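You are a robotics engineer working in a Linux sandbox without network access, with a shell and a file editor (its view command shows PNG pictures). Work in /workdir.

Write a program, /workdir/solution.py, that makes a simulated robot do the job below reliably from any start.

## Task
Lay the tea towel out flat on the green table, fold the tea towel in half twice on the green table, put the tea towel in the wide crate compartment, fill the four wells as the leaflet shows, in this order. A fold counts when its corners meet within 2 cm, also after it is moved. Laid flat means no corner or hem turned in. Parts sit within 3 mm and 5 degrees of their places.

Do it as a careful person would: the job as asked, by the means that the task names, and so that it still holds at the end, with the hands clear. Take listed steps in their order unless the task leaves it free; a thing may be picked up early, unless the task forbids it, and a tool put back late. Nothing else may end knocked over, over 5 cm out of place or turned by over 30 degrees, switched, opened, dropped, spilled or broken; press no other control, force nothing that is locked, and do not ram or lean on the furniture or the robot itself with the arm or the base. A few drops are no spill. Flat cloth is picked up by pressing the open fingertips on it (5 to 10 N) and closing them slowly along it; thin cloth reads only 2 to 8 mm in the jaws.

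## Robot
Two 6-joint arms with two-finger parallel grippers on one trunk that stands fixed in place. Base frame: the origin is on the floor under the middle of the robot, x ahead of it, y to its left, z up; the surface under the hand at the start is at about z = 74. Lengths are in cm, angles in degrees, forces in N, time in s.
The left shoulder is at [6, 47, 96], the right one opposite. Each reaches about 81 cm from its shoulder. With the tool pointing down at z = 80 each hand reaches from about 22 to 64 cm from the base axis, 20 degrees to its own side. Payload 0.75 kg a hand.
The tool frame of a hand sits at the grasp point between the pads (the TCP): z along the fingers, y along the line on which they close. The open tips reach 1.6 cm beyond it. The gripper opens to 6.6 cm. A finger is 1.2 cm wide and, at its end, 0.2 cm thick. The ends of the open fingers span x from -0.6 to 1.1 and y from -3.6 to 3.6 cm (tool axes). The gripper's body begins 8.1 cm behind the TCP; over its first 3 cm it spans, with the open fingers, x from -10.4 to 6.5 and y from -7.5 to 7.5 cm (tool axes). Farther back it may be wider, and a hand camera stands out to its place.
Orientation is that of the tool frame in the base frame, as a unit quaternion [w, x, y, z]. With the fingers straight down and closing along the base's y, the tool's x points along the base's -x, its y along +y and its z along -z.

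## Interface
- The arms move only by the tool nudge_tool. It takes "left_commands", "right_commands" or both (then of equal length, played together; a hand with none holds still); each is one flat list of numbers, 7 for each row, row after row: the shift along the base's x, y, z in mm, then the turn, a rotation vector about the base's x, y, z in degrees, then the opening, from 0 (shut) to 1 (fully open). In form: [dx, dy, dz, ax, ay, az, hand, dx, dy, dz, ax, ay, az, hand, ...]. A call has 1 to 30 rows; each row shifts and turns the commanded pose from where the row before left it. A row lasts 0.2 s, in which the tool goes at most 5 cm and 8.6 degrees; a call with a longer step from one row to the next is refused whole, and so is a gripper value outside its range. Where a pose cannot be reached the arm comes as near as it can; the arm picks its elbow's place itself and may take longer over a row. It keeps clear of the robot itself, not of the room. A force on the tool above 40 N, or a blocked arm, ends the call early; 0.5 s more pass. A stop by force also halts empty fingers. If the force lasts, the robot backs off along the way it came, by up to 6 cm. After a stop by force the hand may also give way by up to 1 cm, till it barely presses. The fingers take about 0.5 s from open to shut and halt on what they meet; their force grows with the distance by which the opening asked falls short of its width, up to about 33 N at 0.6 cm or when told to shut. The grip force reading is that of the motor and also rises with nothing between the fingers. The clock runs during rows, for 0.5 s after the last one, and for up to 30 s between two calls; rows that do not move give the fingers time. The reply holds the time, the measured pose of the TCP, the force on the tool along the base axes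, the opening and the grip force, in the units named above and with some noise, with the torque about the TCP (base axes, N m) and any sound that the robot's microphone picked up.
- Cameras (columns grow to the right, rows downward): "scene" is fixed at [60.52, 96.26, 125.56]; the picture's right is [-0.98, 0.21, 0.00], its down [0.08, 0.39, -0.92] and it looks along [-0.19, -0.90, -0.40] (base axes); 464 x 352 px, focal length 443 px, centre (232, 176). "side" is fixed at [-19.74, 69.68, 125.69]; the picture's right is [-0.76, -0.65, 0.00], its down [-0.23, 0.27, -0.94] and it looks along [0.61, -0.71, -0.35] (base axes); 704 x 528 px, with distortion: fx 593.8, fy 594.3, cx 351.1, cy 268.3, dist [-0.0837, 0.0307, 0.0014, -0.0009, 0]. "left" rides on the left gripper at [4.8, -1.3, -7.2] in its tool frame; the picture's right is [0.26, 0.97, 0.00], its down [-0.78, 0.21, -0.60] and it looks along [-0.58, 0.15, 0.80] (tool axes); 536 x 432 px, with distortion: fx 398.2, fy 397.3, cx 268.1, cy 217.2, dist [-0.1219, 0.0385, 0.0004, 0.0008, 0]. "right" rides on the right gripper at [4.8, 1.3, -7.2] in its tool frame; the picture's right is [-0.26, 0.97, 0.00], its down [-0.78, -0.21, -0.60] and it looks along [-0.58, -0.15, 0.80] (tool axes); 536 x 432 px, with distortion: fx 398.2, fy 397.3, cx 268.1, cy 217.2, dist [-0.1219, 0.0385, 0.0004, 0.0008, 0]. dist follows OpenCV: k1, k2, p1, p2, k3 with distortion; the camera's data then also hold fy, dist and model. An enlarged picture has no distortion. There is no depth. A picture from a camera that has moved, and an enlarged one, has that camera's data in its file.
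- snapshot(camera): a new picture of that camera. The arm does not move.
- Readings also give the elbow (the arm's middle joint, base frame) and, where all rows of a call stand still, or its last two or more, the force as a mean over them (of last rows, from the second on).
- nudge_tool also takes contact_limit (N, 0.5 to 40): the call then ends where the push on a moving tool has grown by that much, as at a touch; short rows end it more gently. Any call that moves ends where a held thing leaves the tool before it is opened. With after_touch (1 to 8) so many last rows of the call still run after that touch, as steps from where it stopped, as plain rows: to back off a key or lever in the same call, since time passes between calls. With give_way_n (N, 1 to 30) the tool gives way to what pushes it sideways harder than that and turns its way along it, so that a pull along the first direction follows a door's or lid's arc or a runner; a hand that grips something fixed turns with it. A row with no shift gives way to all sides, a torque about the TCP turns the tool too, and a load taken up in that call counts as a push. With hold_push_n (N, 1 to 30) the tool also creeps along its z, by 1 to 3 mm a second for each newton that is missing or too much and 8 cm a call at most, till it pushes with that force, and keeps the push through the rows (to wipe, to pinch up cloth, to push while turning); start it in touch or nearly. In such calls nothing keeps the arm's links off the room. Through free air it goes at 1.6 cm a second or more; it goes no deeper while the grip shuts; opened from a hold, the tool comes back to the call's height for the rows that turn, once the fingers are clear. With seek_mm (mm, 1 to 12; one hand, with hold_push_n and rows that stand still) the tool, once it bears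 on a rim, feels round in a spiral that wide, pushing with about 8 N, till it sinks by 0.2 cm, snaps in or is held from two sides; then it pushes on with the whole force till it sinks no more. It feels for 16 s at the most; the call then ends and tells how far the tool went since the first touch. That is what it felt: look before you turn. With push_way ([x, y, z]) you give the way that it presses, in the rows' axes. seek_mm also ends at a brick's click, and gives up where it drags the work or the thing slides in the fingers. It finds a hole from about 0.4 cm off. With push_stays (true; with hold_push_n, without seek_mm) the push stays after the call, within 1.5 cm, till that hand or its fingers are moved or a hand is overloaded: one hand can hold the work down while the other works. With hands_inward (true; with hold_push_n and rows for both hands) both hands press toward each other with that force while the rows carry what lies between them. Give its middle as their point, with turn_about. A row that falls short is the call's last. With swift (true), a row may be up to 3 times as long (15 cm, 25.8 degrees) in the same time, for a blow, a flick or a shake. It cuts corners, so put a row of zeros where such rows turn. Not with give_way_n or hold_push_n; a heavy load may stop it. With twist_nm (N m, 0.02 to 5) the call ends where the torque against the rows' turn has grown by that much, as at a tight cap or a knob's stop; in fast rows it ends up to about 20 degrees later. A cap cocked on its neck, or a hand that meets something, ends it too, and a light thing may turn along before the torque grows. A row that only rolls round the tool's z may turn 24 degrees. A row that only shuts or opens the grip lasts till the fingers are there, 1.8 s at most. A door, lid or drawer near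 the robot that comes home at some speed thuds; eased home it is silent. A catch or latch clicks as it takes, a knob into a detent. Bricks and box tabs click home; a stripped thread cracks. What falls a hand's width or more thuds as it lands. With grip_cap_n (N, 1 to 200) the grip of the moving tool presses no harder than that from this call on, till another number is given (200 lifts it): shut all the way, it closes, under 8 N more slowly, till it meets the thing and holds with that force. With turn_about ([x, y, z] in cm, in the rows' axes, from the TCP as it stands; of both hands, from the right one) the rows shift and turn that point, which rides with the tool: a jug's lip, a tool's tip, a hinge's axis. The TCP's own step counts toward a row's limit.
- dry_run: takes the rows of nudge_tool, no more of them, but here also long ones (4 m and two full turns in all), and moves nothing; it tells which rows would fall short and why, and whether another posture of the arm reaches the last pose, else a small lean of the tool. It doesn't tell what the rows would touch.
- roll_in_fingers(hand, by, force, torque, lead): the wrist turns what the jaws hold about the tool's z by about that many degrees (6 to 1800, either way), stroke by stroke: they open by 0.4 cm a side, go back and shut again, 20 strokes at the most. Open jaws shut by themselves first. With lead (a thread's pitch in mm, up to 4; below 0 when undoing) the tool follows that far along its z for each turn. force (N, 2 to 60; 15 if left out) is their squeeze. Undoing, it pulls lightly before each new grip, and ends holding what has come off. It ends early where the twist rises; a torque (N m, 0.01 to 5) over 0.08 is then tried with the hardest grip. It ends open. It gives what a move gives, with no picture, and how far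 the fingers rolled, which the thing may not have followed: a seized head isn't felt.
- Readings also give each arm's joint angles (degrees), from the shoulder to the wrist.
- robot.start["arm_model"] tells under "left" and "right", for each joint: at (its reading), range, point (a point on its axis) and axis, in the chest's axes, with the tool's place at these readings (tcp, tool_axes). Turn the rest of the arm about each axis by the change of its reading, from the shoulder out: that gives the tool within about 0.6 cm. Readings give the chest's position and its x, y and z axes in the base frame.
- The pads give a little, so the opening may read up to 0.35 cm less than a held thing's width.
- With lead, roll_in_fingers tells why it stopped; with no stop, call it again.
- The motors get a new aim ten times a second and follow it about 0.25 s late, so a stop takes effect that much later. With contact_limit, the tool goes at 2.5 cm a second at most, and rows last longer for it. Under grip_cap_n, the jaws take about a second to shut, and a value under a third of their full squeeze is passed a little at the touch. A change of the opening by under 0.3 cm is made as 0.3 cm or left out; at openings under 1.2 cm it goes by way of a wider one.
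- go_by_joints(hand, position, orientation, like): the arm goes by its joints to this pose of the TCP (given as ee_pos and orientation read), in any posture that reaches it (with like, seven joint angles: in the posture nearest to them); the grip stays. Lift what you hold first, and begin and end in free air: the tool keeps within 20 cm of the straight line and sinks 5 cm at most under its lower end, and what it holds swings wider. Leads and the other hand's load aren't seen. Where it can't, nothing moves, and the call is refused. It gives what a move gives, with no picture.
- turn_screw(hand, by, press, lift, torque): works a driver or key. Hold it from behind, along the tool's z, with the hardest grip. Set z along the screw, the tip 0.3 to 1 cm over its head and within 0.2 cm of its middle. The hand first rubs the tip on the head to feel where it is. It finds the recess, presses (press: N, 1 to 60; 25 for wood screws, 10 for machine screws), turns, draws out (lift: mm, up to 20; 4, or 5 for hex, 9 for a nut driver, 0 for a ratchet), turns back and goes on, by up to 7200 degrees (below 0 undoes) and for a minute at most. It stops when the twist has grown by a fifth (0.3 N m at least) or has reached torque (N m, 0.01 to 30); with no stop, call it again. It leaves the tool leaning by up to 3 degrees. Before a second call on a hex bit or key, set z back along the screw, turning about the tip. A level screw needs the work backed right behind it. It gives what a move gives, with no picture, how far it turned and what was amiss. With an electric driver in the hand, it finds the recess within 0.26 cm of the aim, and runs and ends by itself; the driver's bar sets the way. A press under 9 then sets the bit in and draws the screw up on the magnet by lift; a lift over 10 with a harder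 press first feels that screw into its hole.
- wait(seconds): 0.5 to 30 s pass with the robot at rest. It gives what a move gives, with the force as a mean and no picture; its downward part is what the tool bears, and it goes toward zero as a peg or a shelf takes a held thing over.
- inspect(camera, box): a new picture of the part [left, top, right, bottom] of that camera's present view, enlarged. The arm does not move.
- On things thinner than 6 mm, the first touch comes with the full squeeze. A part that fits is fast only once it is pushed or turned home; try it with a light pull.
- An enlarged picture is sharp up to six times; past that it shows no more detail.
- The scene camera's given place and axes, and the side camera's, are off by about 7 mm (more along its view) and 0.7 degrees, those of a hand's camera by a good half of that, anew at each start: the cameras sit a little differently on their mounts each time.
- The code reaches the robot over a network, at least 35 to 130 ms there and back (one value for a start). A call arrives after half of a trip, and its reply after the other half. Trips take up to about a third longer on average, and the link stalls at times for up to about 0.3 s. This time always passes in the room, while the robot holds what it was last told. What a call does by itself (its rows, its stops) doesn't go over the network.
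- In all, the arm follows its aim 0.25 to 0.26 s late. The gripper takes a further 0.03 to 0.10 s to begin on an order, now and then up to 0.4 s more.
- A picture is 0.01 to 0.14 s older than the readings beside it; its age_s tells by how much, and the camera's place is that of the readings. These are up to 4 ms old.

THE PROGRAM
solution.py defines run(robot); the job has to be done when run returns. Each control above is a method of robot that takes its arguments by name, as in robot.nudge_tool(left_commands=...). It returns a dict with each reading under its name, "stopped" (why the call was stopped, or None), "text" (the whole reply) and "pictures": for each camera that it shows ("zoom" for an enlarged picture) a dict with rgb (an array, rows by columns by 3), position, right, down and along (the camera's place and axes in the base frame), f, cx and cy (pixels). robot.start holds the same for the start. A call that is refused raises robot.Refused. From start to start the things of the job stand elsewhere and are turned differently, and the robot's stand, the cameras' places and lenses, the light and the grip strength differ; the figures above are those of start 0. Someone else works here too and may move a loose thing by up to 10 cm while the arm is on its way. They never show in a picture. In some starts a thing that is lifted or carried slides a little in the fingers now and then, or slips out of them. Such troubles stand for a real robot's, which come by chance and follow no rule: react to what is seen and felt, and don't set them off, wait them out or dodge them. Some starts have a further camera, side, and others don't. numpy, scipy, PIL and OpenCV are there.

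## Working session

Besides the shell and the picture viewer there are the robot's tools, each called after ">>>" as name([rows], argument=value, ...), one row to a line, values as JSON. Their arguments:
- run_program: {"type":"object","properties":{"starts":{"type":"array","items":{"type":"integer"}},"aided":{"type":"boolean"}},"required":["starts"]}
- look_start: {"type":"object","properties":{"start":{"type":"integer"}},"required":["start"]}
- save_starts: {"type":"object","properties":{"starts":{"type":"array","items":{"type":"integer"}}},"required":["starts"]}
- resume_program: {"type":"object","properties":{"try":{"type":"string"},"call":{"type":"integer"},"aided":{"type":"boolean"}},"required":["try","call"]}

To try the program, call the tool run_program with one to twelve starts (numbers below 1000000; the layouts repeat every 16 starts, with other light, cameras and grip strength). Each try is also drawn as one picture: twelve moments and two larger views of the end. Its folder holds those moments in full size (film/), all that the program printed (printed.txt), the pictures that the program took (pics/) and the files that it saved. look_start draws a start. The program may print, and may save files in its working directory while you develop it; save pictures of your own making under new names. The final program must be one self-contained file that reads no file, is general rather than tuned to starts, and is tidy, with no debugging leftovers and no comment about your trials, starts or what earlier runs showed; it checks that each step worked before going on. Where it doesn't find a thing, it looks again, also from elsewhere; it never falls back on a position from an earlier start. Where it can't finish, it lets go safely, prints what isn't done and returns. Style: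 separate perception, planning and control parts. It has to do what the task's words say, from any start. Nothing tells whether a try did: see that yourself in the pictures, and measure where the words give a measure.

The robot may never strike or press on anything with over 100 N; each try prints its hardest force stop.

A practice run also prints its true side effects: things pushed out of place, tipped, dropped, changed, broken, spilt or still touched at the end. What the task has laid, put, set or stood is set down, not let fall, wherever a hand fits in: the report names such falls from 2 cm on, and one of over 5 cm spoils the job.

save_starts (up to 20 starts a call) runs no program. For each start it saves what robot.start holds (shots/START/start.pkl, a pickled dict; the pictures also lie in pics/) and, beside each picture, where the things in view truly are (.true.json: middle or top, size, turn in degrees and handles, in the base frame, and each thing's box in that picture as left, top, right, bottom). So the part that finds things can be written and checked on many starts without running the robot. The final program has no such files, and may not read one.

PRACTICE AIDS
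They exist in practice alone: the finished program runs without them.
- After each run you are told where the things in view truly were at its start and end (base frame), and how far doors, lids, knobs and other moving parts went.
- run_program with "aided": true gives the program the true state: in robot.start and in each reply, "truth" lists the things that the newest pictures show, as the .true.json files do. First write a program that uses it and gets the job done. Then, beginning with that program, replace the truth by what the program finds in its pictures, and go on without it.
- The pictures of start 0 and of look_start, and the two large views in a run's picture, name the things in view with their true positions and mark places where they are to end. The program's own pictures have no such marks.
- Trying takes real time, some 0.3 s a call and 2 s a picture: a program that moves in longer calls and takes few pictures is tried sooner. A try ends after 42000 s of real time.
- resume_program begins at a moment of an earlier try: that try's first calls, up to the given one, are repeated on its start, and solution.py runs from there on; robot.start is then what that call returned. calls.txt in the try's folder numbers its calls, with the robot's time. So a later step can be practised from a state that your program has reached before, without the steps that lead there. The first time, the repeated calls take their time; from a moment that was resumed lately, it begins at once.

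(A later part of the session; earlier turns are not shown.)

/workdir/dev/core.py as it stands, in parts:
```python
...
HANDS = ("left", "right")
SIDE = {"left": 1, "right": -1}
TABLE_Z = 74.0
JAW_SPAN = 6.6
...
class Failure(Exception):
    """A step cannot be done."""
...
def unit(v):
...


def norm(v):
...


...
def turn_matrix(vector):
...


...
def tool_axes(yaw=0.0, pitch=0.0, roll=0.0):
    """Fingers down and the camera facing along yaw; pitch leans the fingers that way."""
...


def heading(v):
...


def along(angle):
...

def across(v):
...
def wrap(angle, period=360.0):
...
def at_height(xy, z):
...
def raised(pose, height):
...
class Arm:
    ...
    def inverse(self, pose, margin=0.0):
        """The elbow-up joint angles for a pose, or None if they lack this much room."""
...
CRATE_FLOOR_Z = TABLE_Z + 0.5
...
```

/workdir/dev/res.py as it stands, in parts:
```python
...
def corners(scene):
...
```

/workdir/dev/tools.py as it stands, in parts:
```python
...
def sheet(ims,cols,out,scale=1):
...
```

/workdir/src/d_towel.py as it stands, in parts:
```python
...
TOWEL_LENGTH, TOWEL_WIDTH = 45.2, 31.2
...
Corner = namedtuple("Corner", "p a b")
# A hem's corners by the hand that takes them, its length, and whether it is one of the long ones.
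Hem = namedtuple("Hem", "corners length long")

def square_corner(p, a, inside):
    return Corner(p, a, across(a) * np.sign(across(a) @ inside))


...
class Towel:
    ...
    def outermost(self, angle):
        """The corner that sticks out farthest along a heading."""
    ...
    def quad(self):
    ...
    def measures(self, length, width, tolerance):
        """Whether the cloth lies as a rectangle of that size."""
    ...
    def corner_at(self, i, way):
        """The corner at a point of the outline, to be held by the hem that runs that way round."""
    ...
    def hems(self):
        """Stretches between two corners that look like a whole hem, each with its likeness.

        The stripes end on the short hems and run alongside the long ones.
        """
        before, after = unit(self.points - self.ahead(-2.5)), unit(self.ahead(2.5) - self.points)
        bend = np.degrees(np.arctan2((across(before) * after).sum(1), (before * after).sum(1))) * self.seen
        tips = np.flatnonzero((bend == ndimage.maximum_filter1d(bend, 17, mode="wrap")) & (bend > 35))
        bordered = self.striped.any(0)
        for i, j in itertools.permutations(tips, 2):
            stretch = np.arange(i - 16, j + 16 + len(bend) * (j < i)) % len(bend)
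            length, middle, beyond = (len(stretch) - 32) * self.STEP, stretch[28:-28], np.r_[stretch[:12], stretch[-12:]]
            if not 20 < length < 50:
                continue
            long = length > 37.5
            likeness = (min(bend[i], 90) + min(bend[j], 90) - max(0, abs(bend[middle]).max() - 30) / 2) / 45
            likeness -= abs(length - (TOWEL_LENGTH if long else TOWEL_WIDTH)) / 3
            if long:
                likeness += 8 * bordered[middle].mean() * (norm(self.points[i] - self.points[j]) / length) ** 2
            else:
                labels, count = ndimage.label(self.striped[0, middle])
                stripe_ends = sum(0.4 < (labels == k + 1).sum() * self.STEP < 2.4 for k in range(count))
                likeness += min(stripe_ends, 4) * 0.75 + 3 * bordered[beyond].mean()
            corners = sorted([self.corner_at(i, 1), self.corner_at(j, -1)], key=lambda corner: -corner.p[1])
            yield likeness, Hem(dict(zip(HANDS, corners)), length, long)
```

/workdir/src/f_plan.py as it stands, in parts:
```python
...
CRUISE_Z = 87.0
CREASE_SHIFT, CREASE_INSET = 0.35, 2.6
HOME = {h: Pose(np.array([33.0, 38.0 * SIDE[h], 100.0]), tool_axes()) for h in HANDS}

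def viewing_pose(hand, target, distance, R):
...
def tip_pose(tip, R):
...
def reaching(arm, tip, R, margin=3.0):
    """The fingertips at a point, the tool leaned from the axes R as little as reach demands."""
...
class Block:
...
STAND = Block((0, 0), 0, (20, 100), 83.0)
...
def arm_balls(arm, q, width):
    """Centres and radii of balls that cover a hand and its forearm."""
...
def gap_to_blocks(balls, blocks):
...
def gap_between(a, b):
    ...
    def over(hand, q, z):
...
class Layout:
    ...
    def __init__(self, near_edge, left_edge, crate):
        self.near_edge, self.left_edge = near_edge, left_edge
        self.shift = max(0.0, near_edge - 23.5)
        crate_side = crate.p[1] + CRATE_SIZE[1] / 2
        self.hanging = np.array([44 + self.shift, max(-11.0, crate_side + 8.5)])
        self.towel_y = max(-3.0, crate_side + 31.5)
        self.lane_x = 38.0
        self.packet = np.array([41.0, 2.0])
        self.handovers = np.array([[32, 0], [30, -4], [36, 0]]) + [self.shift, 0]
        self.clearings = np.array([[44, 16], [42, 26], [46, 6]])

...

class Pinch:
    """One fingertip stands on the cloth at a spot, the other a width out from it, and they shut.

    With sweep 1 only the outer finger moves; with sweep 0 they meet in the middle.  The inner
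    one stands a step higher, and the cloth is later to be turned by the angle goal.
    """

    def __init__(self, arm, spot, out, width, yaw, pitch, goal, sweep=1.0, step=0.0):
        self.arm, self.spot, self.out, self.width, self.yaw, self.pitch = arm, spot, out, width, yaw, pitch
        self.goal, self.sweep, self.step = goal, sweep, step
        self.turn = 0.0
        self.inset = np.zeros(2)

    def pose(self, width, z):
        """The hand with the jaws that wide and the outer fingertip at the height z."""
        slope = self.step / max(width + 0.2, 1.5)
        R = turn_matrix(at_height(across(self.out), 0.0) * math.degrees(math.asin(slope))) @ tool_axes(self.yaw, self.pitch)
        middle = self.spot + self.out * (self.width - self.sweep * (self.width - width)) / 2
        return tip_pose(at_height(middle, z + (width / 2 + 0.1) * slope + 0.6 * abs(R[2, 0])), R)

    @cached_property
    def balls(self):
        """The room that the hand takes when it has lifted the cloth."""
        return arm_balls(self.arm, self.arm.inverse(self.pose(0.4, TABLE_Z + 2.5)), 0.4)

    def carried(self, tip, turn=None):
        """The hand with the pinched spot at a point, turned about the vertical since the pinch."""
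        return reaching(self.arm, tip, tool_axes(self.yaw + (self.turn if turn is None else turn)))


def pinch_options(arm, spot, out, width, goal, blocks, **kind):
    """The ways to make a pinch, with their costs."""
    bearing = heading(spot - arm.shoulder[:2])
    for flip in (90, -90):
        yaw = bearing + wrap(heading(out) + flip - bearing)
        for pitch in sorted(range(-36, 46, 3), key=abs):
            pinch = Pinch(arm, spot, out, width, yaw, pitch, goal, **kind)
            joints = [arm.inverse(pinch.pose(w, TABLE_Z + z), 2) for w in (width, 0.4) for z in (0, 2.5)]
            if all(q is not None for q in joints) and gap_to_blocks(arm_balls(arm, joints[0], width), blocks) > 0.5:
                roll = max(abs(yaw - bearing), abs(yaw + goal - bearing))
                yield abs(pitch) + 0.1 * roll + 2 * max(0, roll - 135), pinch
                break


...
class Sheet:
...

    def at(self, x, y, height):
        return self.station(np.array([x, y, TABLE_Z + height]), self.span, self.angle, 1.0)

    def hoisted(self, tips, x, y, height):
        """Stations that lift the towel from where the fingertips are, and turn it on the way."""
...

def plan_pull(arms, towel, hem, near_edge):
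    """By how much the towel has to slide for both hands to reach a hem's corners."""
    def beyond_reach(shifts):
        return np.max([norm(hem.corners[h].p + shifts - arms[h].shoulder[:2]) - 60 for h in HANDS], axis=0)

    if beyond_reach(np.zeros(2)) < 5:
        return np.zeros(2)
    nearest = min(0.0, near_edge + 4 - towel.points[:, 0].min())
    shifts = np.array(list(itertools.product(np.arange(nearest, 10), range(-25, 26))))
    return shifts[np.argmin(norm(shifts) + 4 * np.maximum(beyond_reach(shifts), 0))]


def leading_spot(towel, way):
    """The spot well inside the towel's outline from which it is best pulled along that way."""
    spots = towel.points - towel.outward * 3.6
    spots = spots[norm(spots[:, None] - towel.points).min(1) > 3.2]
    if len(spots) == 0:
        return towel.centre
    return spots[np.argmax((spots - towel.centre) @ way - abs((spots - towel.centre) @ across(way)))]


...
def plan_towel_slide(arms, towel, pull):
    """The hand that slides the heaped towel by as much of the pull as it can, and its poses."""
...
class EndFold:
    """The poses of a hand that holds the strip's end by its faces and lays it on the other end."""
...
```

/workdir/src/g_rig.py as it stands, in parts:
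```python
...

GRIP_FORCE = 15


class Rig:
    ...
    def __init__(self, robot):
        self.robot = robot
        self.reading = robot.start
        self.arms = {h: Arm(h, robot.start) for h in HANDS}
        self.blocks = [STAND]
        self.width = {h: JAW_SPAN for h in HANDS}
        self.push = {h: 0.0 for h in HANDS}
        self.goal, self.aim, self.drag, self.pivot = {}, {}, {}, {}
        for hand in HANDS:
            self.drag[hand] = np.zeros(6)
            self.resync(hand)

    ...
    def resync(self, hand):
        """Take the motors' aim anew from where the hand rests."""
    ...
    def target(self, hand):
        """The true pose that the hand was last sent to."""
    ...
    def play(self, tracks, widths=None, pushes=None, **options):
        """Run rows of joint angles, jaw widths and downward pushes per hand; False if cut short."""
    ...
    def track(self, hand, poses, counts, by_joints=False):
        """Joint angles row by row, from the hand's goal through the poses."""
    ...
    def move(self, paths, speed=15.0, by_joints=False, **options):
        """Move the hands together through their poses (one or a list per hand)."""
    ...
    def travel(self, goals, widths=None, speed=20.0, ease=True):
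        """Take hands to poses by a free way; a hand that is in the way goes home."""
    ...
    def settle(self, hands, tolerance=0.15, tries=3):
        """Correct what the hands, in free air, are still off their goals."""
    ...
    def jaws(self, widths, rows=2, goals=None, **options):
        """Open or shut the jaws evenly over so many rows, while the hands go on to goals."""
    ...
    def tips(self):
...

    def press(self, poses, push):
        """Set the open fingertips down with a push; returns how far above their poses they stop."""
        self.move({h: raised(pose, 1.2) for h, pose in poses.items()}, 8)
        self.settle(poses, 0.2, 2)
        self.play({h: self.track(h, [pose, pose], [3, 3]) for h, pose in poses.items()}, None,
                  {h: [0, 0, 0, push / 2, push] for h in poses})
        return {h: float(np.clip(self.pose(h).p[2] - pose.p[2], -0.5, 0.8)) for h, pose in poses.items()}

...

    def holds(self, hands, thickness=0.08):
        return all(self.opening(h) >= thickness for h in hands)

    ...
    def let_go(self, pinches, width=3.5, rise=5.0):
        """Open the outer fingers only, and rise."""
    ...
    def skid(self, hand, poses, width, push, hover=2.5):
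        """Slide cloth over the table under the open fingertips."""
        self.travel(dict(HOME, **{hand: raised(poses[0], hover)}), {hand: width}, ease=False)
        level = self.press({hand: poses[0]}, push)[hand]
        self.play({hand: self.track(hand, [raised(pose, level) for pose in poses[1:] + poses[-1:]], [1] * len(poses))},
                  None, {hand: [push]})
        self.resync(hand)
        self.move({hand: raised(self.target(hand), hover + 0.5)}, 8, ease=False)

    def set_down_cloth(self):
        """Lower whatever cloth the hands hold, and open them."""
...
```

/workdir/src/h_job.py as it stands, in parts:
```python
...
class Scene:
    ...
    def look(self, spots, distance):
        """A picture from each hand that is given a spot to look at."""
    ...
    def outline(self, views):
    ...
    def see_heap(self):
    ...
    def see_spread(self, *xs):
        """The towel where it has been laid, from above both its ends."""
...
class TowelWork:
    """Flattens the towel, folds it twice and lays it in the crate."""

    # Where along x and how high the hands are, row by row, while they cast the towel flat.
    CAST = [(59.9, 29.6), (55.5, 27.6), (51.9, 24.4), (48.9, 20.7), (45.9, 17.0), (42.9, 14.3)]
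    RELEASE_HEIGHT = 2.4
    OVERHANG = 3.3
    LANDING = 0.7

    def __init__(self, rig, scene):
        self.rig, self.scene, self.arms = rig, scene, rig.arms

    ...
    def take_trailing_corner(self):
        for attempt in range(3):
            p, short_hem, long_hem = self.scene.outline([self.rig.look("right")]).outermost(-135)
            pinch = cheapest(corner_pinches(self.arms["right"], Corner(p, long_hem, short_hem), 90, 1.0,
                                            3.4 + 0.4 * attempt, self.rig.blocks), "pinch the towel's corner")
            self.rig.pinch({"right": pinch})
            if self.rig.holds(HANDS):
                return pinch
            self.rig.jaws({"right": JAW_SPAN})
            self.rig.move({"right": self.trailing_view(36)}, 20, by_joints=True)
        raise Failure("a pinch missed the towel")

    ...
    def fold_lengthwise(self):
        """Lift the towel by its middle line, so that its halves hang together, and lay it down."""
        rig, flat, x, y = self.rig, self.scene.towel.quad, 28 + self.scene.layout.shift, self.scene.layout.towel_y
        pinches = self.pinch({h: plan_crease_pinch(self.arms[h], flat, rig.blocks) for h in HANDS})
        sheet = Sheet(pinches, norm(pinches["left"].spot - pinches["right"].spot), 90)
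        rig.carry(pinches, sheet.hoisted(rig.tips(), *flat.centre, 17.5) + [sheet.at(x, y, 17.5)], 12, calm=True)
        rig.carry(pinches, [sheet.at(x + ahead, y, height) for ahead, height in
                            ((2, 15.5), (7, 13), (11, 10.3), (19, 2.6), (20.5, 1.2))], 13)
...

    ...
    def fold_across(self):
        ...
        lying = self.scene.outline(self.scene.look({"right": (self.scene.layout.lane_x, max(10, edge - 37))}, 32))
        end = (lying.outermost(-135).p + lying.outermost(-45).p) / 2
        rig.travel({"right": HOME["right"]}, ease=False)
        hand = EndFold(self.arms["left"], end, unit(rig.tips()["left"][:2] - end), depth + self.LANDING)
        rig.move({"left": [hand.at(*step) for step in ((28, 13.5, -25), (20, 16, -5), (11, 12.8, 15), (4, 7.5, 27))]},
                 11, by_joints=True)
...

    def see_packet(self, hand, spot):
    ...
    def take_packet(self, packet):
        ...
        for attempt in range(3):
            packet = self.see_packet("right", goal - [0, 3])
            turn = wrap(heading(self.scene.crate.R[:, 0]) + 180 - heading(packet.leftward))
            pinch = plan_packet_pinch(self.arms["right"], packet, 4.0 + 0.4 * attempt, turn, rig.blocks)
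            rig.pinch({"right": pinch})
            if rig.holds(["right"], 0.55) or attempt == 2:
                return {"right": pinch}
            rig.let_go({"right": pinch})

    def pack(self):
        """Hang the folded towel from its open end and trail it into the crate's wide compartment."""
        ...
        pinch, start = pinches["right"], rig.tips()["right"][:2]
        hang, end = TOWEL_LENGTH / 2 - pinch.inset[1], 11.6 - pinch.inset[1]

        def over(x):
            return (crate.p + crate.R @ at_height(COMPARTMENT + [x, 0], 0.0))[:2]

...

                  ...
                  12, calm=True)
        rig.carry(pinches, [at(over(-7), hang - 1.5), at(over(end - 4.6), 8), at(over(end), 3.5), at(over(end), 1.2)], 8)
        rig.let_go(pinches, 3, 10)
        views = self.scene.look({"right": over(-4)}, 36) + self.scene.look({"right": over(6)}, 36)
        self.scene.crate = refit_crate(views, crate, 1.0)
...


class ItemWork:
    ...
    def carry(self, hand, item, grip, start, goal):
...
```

View /workdir/view/a.png

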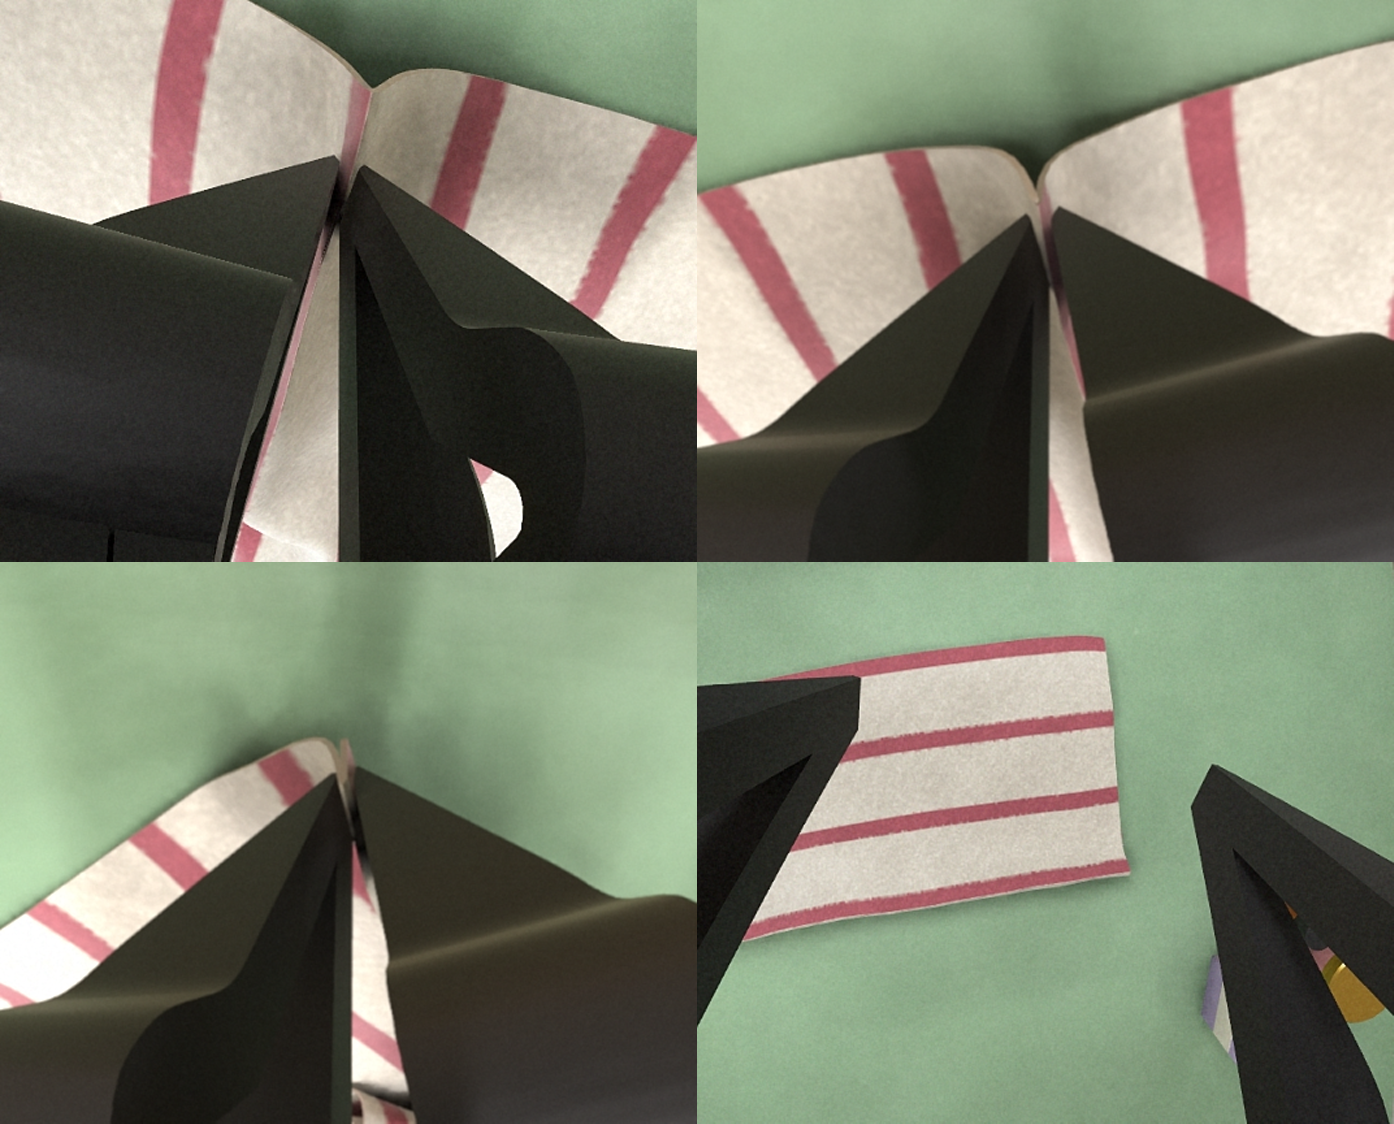

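```bash
cd /workdir; cp -r src dev/src020; python3 - <<'E'
import re
def sub(f,a,b,end=None):
    s=open('src/'+f).read()
    i=s.index(a); j=s.index(end,i) if end else i+len(a)
    open('src/'+f,'w').write(s[:i]+b+s[j:])
sub('d_towel.py',"# A hem's corners by the hand",'''# A hem's corners by the hand that takes them, its length, whether it is a long one, and the sign
# of x on the side where the cloth lies once the hem is turned across the robot.
Hem = namedtuple("Hem", "corners length long side")


''','def square_corner')
sub('d_towel.py',"            corners = sorted([self.corner_at(i, 1)",'''            first, second = self.corner_at(i, 1), self.corner_at(j, -1)
            if long and first.p[1] > second.p[1]:
                yield likeness, Hem({"left": first, "right": second}, length, long, 1)
            elif long or unit(second.p - first.p) @ along(75) > -0.2:
                yield likeness, Hem({"left": second, "right": first}, length, long, -1)
''',None) if 0 else None
s=open('src/d_towel.py').read(); i=s.index("            corners = sorted([self.corner_at(i, 1)")
open('src/d_towel.py','w').write(s[:i]+'''            first, second = self.corner_at(i, 1), self.corner_at(j, -1)
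            if long and first.p[1] > second.p[1]:
                yield likeness, Hem({"left": first, "right": second}, length, long, 1)
            elif long or unit(second.p - first.p) @ along(75) > -0.2:
                yield likeness, Hem({"left": second, "right": first}, length, long, -1)
''')
sub('f_plan.py',"        self.hanging = np.array(","        self.hanging = np.array([44 + self.shift, max(11.0, crate_side + 37)])\n","        self.towel_y")
sub('f_plan.py',"class Pinch:",'''class Pinch:
    """One fingertip stands on the cloth at a spot, the other a width out from it, and they shut.

    With sweep 0 they meet in the middle; with sweep 1 only the outer finger moves.  The inner
    one stands a step higher, and the cloth is later to be turned by the angle goal.
    """

    def __init__(self, arm, spot, out, width, yaw, pitch, goal=0.0, sweep=0.0, step=0.0):
        self.arm, self.spot, self.out, self.width, self.yaw, self.pitch = arm, spot, out, width, yaw, pitch
        self.goal, self.sweep, self.step = goal, sweep, step
        self.turn = 0.0

    def pose(self, width, z, shift=0.0):
        """The hand with the jaws that wide and the outer fingertip at the height z."""
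        slope = self.step / max(width + 0.2, 1.5)
        R = turn_matrix(at_height(across(self.out), 0.0) * math.degrees(math.asin(slope))) @ tool_axes(self.yaw, self.pitch)
        middle = self.spot + shift + self.out * (self.width - self.sweep * (self.width - width)) / 2
        return tip_pose(at_height(middle, z + (width / 2 + 0.1) * slope + 0.6 * abs(R[2, 0])), R)

    def possible(self, blocks):
        joints = [self.arm.inverse(self.pose(w, TABLE_Z + z), 2) for w in (self.width, 0.4) for z in (0, 2.5)]
        return all(q is not None for q in joints) and gap_to_blocks(arm_balls(self.arm, joints[0], self.width), blocks) > 0.5

    def inset(self, corner, way):
        """How much of the cloth along a way from a corner is not free once the jaws are shut."""
        return (self.spot + self.out * self.width / 2 - corner.p) @ way + self.width / 2 * abs(self.out @ way)

    @cached_property
    def balls(self):
        """The room that the hand takes when it has lifted the cloth."""
        return arm_balls(self.arm, self.arm.inverse(self.pose(0.4, TABLE_Z + 2.5)), 0.4)

    def carried(self, tip, turn=None):
        """The hand with the pinched spot at a point, turned about the vertical since the pinch."""
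        return reaching(self.arm, tip, tool_axes(self.yaw + (self.turn if turn is None else turn)))

    def undone_at(self, spot):
        """The pinch whose reverse opens this one out with the inner fingertip staying at a spot."""
        options = (Pinch(self.arm, spot, along(heading(self.out) + self.goal), self.width, self.yaw + self.goal, pitch,
                         sweep=1.0, step=self.step) for pitch in PITCHES)
        return cheapest(((abs(k.pitch), k) for k in options if k.possible([STAND])), "set the towel down")


def pinch_options(arm, spot, out, width, goal, blocks, **kind):
    """The ways to make a pinch, with their costs."""
    bearing = heading(spot - arm.shoulder[:2])
    for flip in (90, -90):
        yaw = bearing + wrap(heading(out) + flip - bearing)
        roll = max(abs(yaw - bearing), abs(yaw + goal - bearing))
        options = (Pinch(arm, spot, out, width, yaw, pitch, goal, **kind) for pitch in PITCHES)
        for pinch in itertools.islice((k for k in options if k.possible(blocks)), 1):
            yield abs(pinch.pitch) + 0.1 * roll + 2 * max(0, roll - 135), pinch


def cheapest(options, what):
    options = list(options)
    if not options:
        raise Failure(f"there is no way to {what}")
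    return min(options, key=lambda option: option[0])[1]


def ridge_pinches(arm, corner, goal, blocks):
    """Pinches that raise a ridge alongside a corner's hem a, with their costs."""
    crest = corner.p + corner.a * RIDGE_INSETS[0] + corner.b * RIDGE_INSETS[1]
    for swing in (0, -12, 12, -24, 24):
        out = along(heading(-corner.b) + swing)
        for cost, pinch in pinch_options(arm, crest - out * RIDGE_WIDTH / 2, out, RIDGE_WIDTH, goal, blocks):
            yield cost + abs(swing), pinch


def helping_pinches(arm, corner, goal, blocks):
    """Pinches far enough inside a corner to leave it uncreased, with their costs."""
    for inset, swing in itertools.product((5.5, 7.5), range(0, 180, 20)):
        crest, out = corner.p + corner.a * 4.8 + corner.b * inset, along(heading(corner.a) + swing)
        for cost, pinch in pinch_options(arm, crest - out * RIDGE_WIDTH / 2, out, RIDGE_WIDTH, goal, blocks):
            yield cost + 5 * inset, pinch


def other_way(corner):
    return Corner(corner.p, corner.b, corner.a)


def plan_hem_pinches(arms, hem, blocks):
    """Pinches on both corners of a hem that keep the hands apart, or None if they cannot reach them."""
    left, right = (hem.corners[h] for h in HANDS)
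    if hem.long:
        options = [ridge_pinches(arms[h], hem.corners[h], wrap(-90 * SIDE[h] - heading(hem.corners[h].a)), blocks) for h in HANDS]
    else:
        options = [helping_pinches(arms["left"], left, wrap(180 - heading(left.a)), blocks),
                   ridge_pinches(arms["right"], other_way(right), wrap(-heading(right.a)), blocks)]
    pairs = [(a_cost + b_cost + 8 * max(0, 2 - gap), {"left": a, "right": b})
             for (a_cost, a), (b_cost, b) in itertools.product(*options) for gap in [gap_between(a.balls, b.balls)] if gap > 0]
    return cheapest(pairs, "pinch the towel's corners") if pairs else None


def plan_crease_pinch(arm, quad, blocks):
    """A pinch that raises the flat towel's middle line near one end."""
    crest = quad.ends[arm.hand] - quad.away * CREASE_SHIFT - quad.leftward * SIDE[arm.hand] * CREASE_INSET
    return cheapest(pinch_options(arm, crest - quad.away * 2.6, quad.away, 5.2, wrap(90 - heading(quad.leftward)), blocks),
                    "pinch the towel's middle")


def plan_packet_pinch(arm, quad, turn, blocks):
    """A pinch that scoops up all four layers at the folded towel's open end."""
    spot = quad.ends["right"] + quad.leftward * SCOOP_DEPTH - quad.away * SCOOP_SHIFT
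    return cheapest(pinch_options(arm, spot, -quad.leftward, 6.5, turn, blocks, sweep=1.0, step=0.4), "pinch the folded towel")


class Sheet:
    """The towel held by both hands a span apart, the left one along a heading from the right and a drop lower."""

    def __init__(self, pinches, span, angle, drop=0.0):
        self.pinches, self.span, self.angle, self.drop = pinches, span, angle, drop

    def station(self, middle, span, angle, share):
        return {h: (middle + at_height(along(angle) * span / 2 * SIDE[h], -self.drop * share * (h == "left")),
                    k.turn + (k.goal - k.turn) * share) for h, k in self.pinches.items()}

''','    def at(self, x, y, height):')
sub('f_plan.py','def plan_pull(','''def plan_pull(arms, towel, hem, near_edge):
    """By how much the towel has to slide for both hands to reach a hem's corners with ease."""
    reaches = {"left": 56 if hem.long else 70, "right": 56}
    nearest = min(0.0, near_edge + 4 - towel.points[:, 0].min())
    shifts = np.array(list(itertools.product(np.arange(nearest, 10), range(-25, 26))))
    beyond = np.max([norm(hem.corners[h].p + shifts - arms[h].shoulder[:2]) - reaches[h] for h in HANDS], axis=0)
    return shifts[np.argmin(norm(shifts) + 4 * np.maximum(beyond, 0))]


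''','def leading_spot')
sub('f_plan.py','    for pitch in sorted(range(-36, 46, 3), key=abs):\n        height','    for pitch in PITCHES:\n        height')
sub('f_plan.py','CREASE_SHIFT, CREASE_INSET = 0.35, 2.6\n','''PITCHES = sorted(range(-36, 46, 3), key=abs)
# A ridge by a corner: the width of cloth that is gathered, and its crest's place along and across the hem.
RIDGE_WIDTH, RIDGE_INSETS = 4.2, (2.3, 3.4)
CREASE_SHIFT, CREASE_INSET = 0.35, 2.6
SCOOP_DEPTH, SCOOP_SHIFT = 5.6, 0.0
''')
sub('g_rig.py','    def press(self','''    def press(self, poses, push, starts=None):
        """Set the fingertips down with a push; returns how far above their poses they stop."""
        self.move(starts or {h: raised(pose, 1.2) for h, pose in poses.items()}, 8)
        self.settle(poses, 0.2, 2)
        self.play({h: self.track(h, [pose, pose], [3, 3]) for h, pose in poses.items()}, None,
                  {h: [0, 0, 0, push / 2, push] for h in poses})
        return {h: float(np.clip(self.pose(h).p[2] - pose.p[2], -0.5, 0.8)) for h, pose in poses.items()}

    def wipe(self, paths, push, widths=None, **options):
        """Take the pressed fingertips through poses, one a row."""
        self.play({h: self.track(h, poses, [1] * len(poses)) for h, poses in paths.items()}, widths,
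                  {h: [push] for h in paths}, **options)

    def pinch(self, pinches, push=10.0, rows=6):
        """Press the fingertips down, shut them along the table and lift them a little; a miss is tried once more."""
        z = CLOTH_Z
        self.travel({h: k.pose(k.width, z + 4) for h, k in pinches.items()}, {h: k.width for h, k in pinches.items()}, ease=False)
        for force in (push, push + 5):
            level = self.press({h: k.pose(k.width, z) for h, k in pinches.items()}, force)
            widths = {h: [k.width, *np.linspace(k.width, 0, rows + 1), 0, 0] for h, k in pinches.items()}
            self.wipe({h: [k.pose(max(0.4, w), z + level[h]) for w in widths[h][:-1]] for h, k in pinches.items()},
                      force, {h: steps[1:] for h, steps in widths.items()}, grip_cap_n=200)
            self.move({h: k.pose(0.4, z + 2.5) for h, k in pinches.items()}, 7, ease=False)
            pinches = {h: k for h, k in pinches.items() if not self.holds([h])}
            if not pinches:
                return
            self.jaws({h: k.width for h, k in pinches.items()}, 2, {h: k.pose(k.width, z + 4) for h, k in pinches.items()})
        raise Failure("a pinch missed the towel")

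    def unpinch(self, pinches, draws, push=7.0, rows=6):
        """Set pinched ridges down, open them out along the table, and draw the cloth taut."""
        z, shares = CLOTH_Z, np.linspace(0, 1, rows + 1)[1:]
        level = self.press({h: k.pose(0.4, z) for h, k in pinches.items()}, push,
                           {h: k.pose(0.4, z + 1.6, k.out) for h, k in pinches.items()})
        widths = {h: 0.4 + (k.width - 0.4) * shares for h, k in pinches.items()}
        self.wipe({h: [k.pose(w, z + level[h]) for w in [0.4, *widths[h]]]
                   + [k.pose(k.width, z + level[h], draws[h] * t) for t in (0, 0.25, 0.5, 0.75, 1, 1)]
                   for h, k in pinches.items()}, push, widths)
        self.move({h: k.pose(k.width, z + 3.5, draws[h]) for h, k in pinches.items()}, 8, ease=False)

    def iron(self, poses, push=7.0):
        """Press creases flat under the nearly shut fingertips."""
        self.move({h: raised(pose, 3.5) for h, pose in poses.items()}, 10, widths={h: 1.3 for h in poses}, ease=False)
        self.play({h: self.track(h, [pose, pose, raised(pose, 3.5)], [5, 3, 3]) for h, pose in poses.items()}, None,
                  {h: [0] * 5 + [push] * 3 + [0] for h in poses})

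''','    def holds(self')
sub('g_rig.py','GRIP_FORCE = 15\n','GRIP_FORCE = 15\nCLOTH_Z = TABLE_Z + 0.2\n')
sub('g_rig.py','        self.play({hand: self.track(hand, [raised(pose, level)','        self.wipe({hand: [raised(pose, level) for pose in poses[1:] + poses[-1:]]}, push)\n','        self.resync(hand)')
sub('h_job.py','    # Where along x and how high','''    # How far beyond the laid towel's middle and how high the hands are, row by row, while they cast it flat.
    CAST = [(16.6, 27.5), (12.2, 25.5), (8.6, 22.3), (5.6, 18.6), (2.6, 14.9), (-0.4, 12.2)]
    OVERHANG = 3.3
    LANDING = 0.7
    SIDE_LANDING = 0.6
    DROP = 2.5

    def __init__(self, rig, scene):
        self.rig, self.scene, self.arms = rig, scene, rig.arms

    # ---- laying it flat

    def flatten(self):
        """Hang the towel by a hem and lay it out, till it is seen to lie flat."""
        towel = self.scene.see_heap()
        for _ in range(8):
            if towel.measures(TOWEL_LENGTH, TOWEL_WIDTH, 1.5):
                return
            try:
                hem, pull = self.choose_hem(towel)
                pinches = plan_hem_pinches(self.arms, hem, self.rig.blocks)
                if pinches is None:
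                    self.pull_nearer(towel, pull)
                    towel = self.scene.see_heap()
                else:
                    self.lay_out(*self.take_long_hem(hem, pinches))
                    towel = self.scene.see_spread(56, 33)
            except Failure:
                self.rig.set_down_cloth()
                towel = self.scene.see_heap()
        raise Failure("the towel does not lie flat")

    def choose_hem(self, towel):
        """The likeliest hem, and the pull that would bring it within easy reach."""
        options = [(likeness, hem, plan_pull(self.arms, towel, hem, self.scene.layout.near_edge)) for likeness, hem in towel.hems()]
        return cheapest(((norm(pull) / 25 - likeness - hem.long * (1 + 0.4 * hem.side), (hem, pull))
                         for likeness, hem, pull in options), "take the towel by a hem")

    def pull_nearer(self, towel, pull):
        hand, poses = plan_towel_slide(self.arms, towel, pull)
        self.rig.skid(hand, poses, 4.5, 4, 7)
        self.scene.towel_centre = towel.centre + (poses[-1].p - poses[0].p)[:2]

    def take_long_hem(self, hem, pinches):
        """Get both hands onto the corners of a long hem, starting from this hem; also gives the cloth's side."""
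        self.rig.pinch(pinches)
        if hem.long:
            return Sheet(pinches, min(hem.length + 1, TOWEL_LENGTH + 0.3) - 2 * RIDGE_INSETS[0], 90), hem.side
        insets = np.array([[pinches[h].inset(corner, way) for way in (corner.a, corner.b)] for h, corner in hem.corners.items()])
        self.trail(Sheet(pinches, min(hem.length + 1, TOWEL_WIDTH) - 0.6 - insets[:, 0].sum(), 0, insets[0, 1] - insets[1, 1] - 0.8))
        pinches["left"] = self.take_trailing_corner()
        return Sheet(pinches, TOWEL_LENGTH + 0.3 - 2 * RIDGE_INSETS[0], 90), 1

    def trail(self, sheet):
        """Hang the towel by a short hem and trail the other onto the table; the right hand keeps its corner."""
        rig, (x, y) = self.rig, self.scene.layout.hanging
        rig.carry(sheet.pinches, sheet.hoisted(rig.tips(), x, y, 45.5), 18, calm=True)
        rig.carry(sheet.pinches, [sheet.at(x, y - 7, 40), sheet.at(x, y - 17, 28)], 14, calm=True)
        rig.jaws({"left": JAW_SPAN})
        left, right = (sheet.pinches[h] for h in HANDS)
        rig.move({"right": [right.carried(np.array([x - 10, y - 22, 97])), right.carried(np.array([x - 10, y - 28, 94]))],
                  "left": [left.carried(np.array([x + 11, y - 5, 106])), self.trailing_view(34)]}, 20, by_joints=True)

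    def trailing_view(self, distance):
        return viewing_pose("left", at_height(self.scene.layout.hanging + [-8, -3], TABLE_Z), distance, tool_axes(-45))

    def take_trailing_corner(self):
        corner = other_way(self.scene.outline([self.rig.look("left")]).outermost(135))
        corner = other_way(corner)
        pinch = cheapest(ridge_pinches(self.arms["left"], corner, wrap(-90 - heading(corner.a)), self.rig.blocks),
                         "pinch the towel's corner")
        self.rig.pinch({"left": pinch})
        return pinch

    def lay_out(self, sheet, side):
        """Hang the towel by a long hem, cast its free hem onto the table on that side and lay the rest from there."""
        rig, layout = self.rig, self.scene.layout

        def at(beyond, height):
            return sheet.at(43.3 + layout.shift + side * beyond, layout.towel_y, height)

        rig.carry(sheet.pinches, sheet.hoisted(rig.tips(), 43.3 + layout.shift + side * 10.2, layout.towel_y, 29.7)
                  + [at(21.2, 28.5)], 16, calm=True)
        rig.carry(sheet.pinches, [at(*step) for step in self.CAST])
        rig.carry(sheet.pinches, [at(-9.8, 3.0)], 12)
        ridges = {h: k.undone_at(at(-9.5, 0)[h][0][:2]) for h, k in sheet.pinches.items()}
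        draws = {h: np.array([-1.9 * side, 0.5 * SIDE[h]]) for h in HANDS}
        rig.unpinch(ridges, draws)
        rig.iron({h: k.pose(k.width, CLOTH_Z, draws[h]) for h, k in ridges.items()})

    # ---- folding

    def fold_lengthwise(self):
        """Lift the towel by its middle line, so that its halves hang together, and lay it down."""
        rig, flat, x, y = self.rig, self.scene.towel.quad, 28 + self.scene.layout.shift, self.scene.layout.towel_y
        pinches = {h: plan_crease_pinch(self.arms[h], flat, rig.blocks) for h in HANDS}
        rig.pinch(pinches)
''','        sheet = Sheet(pinches, norm(pinches["left"].spot')
sub('h_job.py','''        corner = other_way(self.scene.outline([self.rig.look("left")]).outermost(135))
        corner = other_way(corner)
''','''        corner = self.scene.outline([self.rig.look("left")]).outermost(135)
''')
sub('h_job.py','        end = (lying.outermost(-135).p','''        corner = lying.outermost(-135).p
        way = unit(rig.tips()["left"][:2] - (corner + lying.outermost(-45).p) / 2)
        end = corner - across(way) * (strip.widths[1] / 2 - self.SIDE_LANDING)
        rig.travel({"right": HOME["right"]}, ease=False)
        hand = EndFold(self.arms["left"], end, way, depth + self.LANDING)
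''','        rig.move({"left": [hand.at(*step) for step in ((28')
sub('h_job.py','        for attempt in range(3):\n            packet = self.see_packet("right"','''        packet = self.see_packet("right", goal - [0, 3])
        turn = wrap(heading(self.scene.crate.R[:, 0]) + 180 - heading(packet.leftward))
        pinches = {"right": plan_packet_pinch(self.arms["right"], packet, turn, rig.blocks)}
        rig.pinch(pinches, 7, 8)
        return pinches

''','    def pack(self)')
sub('h_job.py','TOWEL_LENGTH / 2 - pinch.inset[1], 11.6 - pinch.inset[1]','TOWEL_LENGTH / 2 - SCOOP_DEPTH, 11.6 - SCOOP_DEPTH')
sub('h_job.py','COMPARTMENT + [x, 0], 0.0))[:2]','COMPARTMENT + [x, -SCOOP_SHIFT], 0.0))[:2]')
sub('h_job.py','''at(over(end), 3.5), at(over(end), 1.2)], 8)
        rig.let_go(pinches, 3, 10)
''','''at(over(end), 3.5), at(over(end), self.DROP)], 8)
        rig.let_go(pinches, 5, 4)
        rig.iron({"right": pinch.carried(at_height(over(end + SCOOP_DEPTH / 2), CRATE_FLOOR_Z + 0.6))})
        rig.move({"right": raised(rig.target("right"), 8)}, ease=False)
''')
E
grep -n "def outermost" -A6 src/d_towel.py; cat dev/m8.py; cat dev/wlog.py; sed -n 40,60p dev/tools.py
```

```text
85:    def outermost(self, angle):
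86-        """The corner that sticks out farthest along a heading."""
87-        p = self.points[self.seen][np.argmax(self.points[self.seen] @ along(angle))]
88-        corner = self.corner_near(Corner(p, along(angle + 135), along(angle - 135)))
89-        return corner if norm(corner.p - p) < 1.5 else corner._replace(p=p)
90-
91-    @cached_property
from m1 import *
ims=[]
for s in range(16):
    T=truth(s); C=np.array(T['tea towel']['own_corners']); c0=T['green table']['top']
    d=lambda p,y:np.hypot(p[0]-6,p[1]-y)
    print(s,c0[:2],'c2',C[2],'L %.0f R %.0f'%(d(C[2],47),d(C[2],-47)),'c3',C[3],'L %.0f R %.0f'%(d(C[3],47),d(C[3],-47)),'hem %.0f'%heading(C[2]-C[3]))
    r=[f'{k}_start{n}' for k,n in (('020',96+s),('005',s)) if glob.glob(f'/workdir/runs/{k}_start{n}/log.pkl')]
    if r:
        arms,V=load(r[0],core); V=V[:20]; c=T['tea towel']['centre']; V=sorted(V,key=lambda v:norm(v.camera.p[:2]-c[:2]))[:6]
        im,px=mosaic(V,22,72,-27,31,.15); cv2.putText(im,str(s),(5,25),0,.8,(255,255,0),2)
        for i,q in enumerate(C): cv2.putText(im,str(i),px(q),0,.5,(0,0,255),2)
        for y,col in ((47,(255,0,255)),(-47,(0,255,255))): cv2.circle(im,px((6,y)),int(60/.15),col,1)
        ims.append(im)
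sheet(ims,4,'a.png')
import os,sys; from world import *
import world
os.makedirs('/tmp/start99',exist_ok=True); os.chdir('/tmp/start99')
W=world.W=World(3); W.times=[]; f=W.snapshot; W.snapshot=lambda camera: f(camera) if camera in S.HANDS else dict(pictures={},truth=list(truth(3).values()))
S.Failure.__init__=S.fail; S.run(W); print(W.t); os.system('tail -5 dev.txt | cut -c1-200; wc -l dev.txt')
    if not os.path.exists(f): f=f'/workdir/runs/005_start{s}/cal.pkl'
    for h,e in (cal or pickle.load(open(f,'rb'))).items(): arms[h].errors=e
    out=[]; last=L[0][2]; T={}
    for i,(n,kw,r) in enumerate(L):
        if 'left_ee_pos' in r: last=r
        T=dict(T,**{t['name']:t for t in r.get('truth',[])})
        if n=='snapshot' and kw['camera'] in core.HANDS:
            h=kw['camera']; v=core.View(r['pictures'][h],arms[h],np.array(last[h+'_joint angles'])[core.Arm.JOINTS],last[h+'_opening']); v.n=i; v.truth=T; out.append(v)
    return arms,out
def rect(v,z,x0,x1,y0,y1,res=.2):
    X,Y=np.meshgrid(np.arange(x1,x0,-res),np.arange(y1,y0,-res),indexing='ij')
    u=v.project(np.dstack([X,Y,np.full_like(X,z)])).astype(np.float32)
    return cv2.remap(v.rgb,u[...,0],u[...,1],cv2.INTER_LINEAR)
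```

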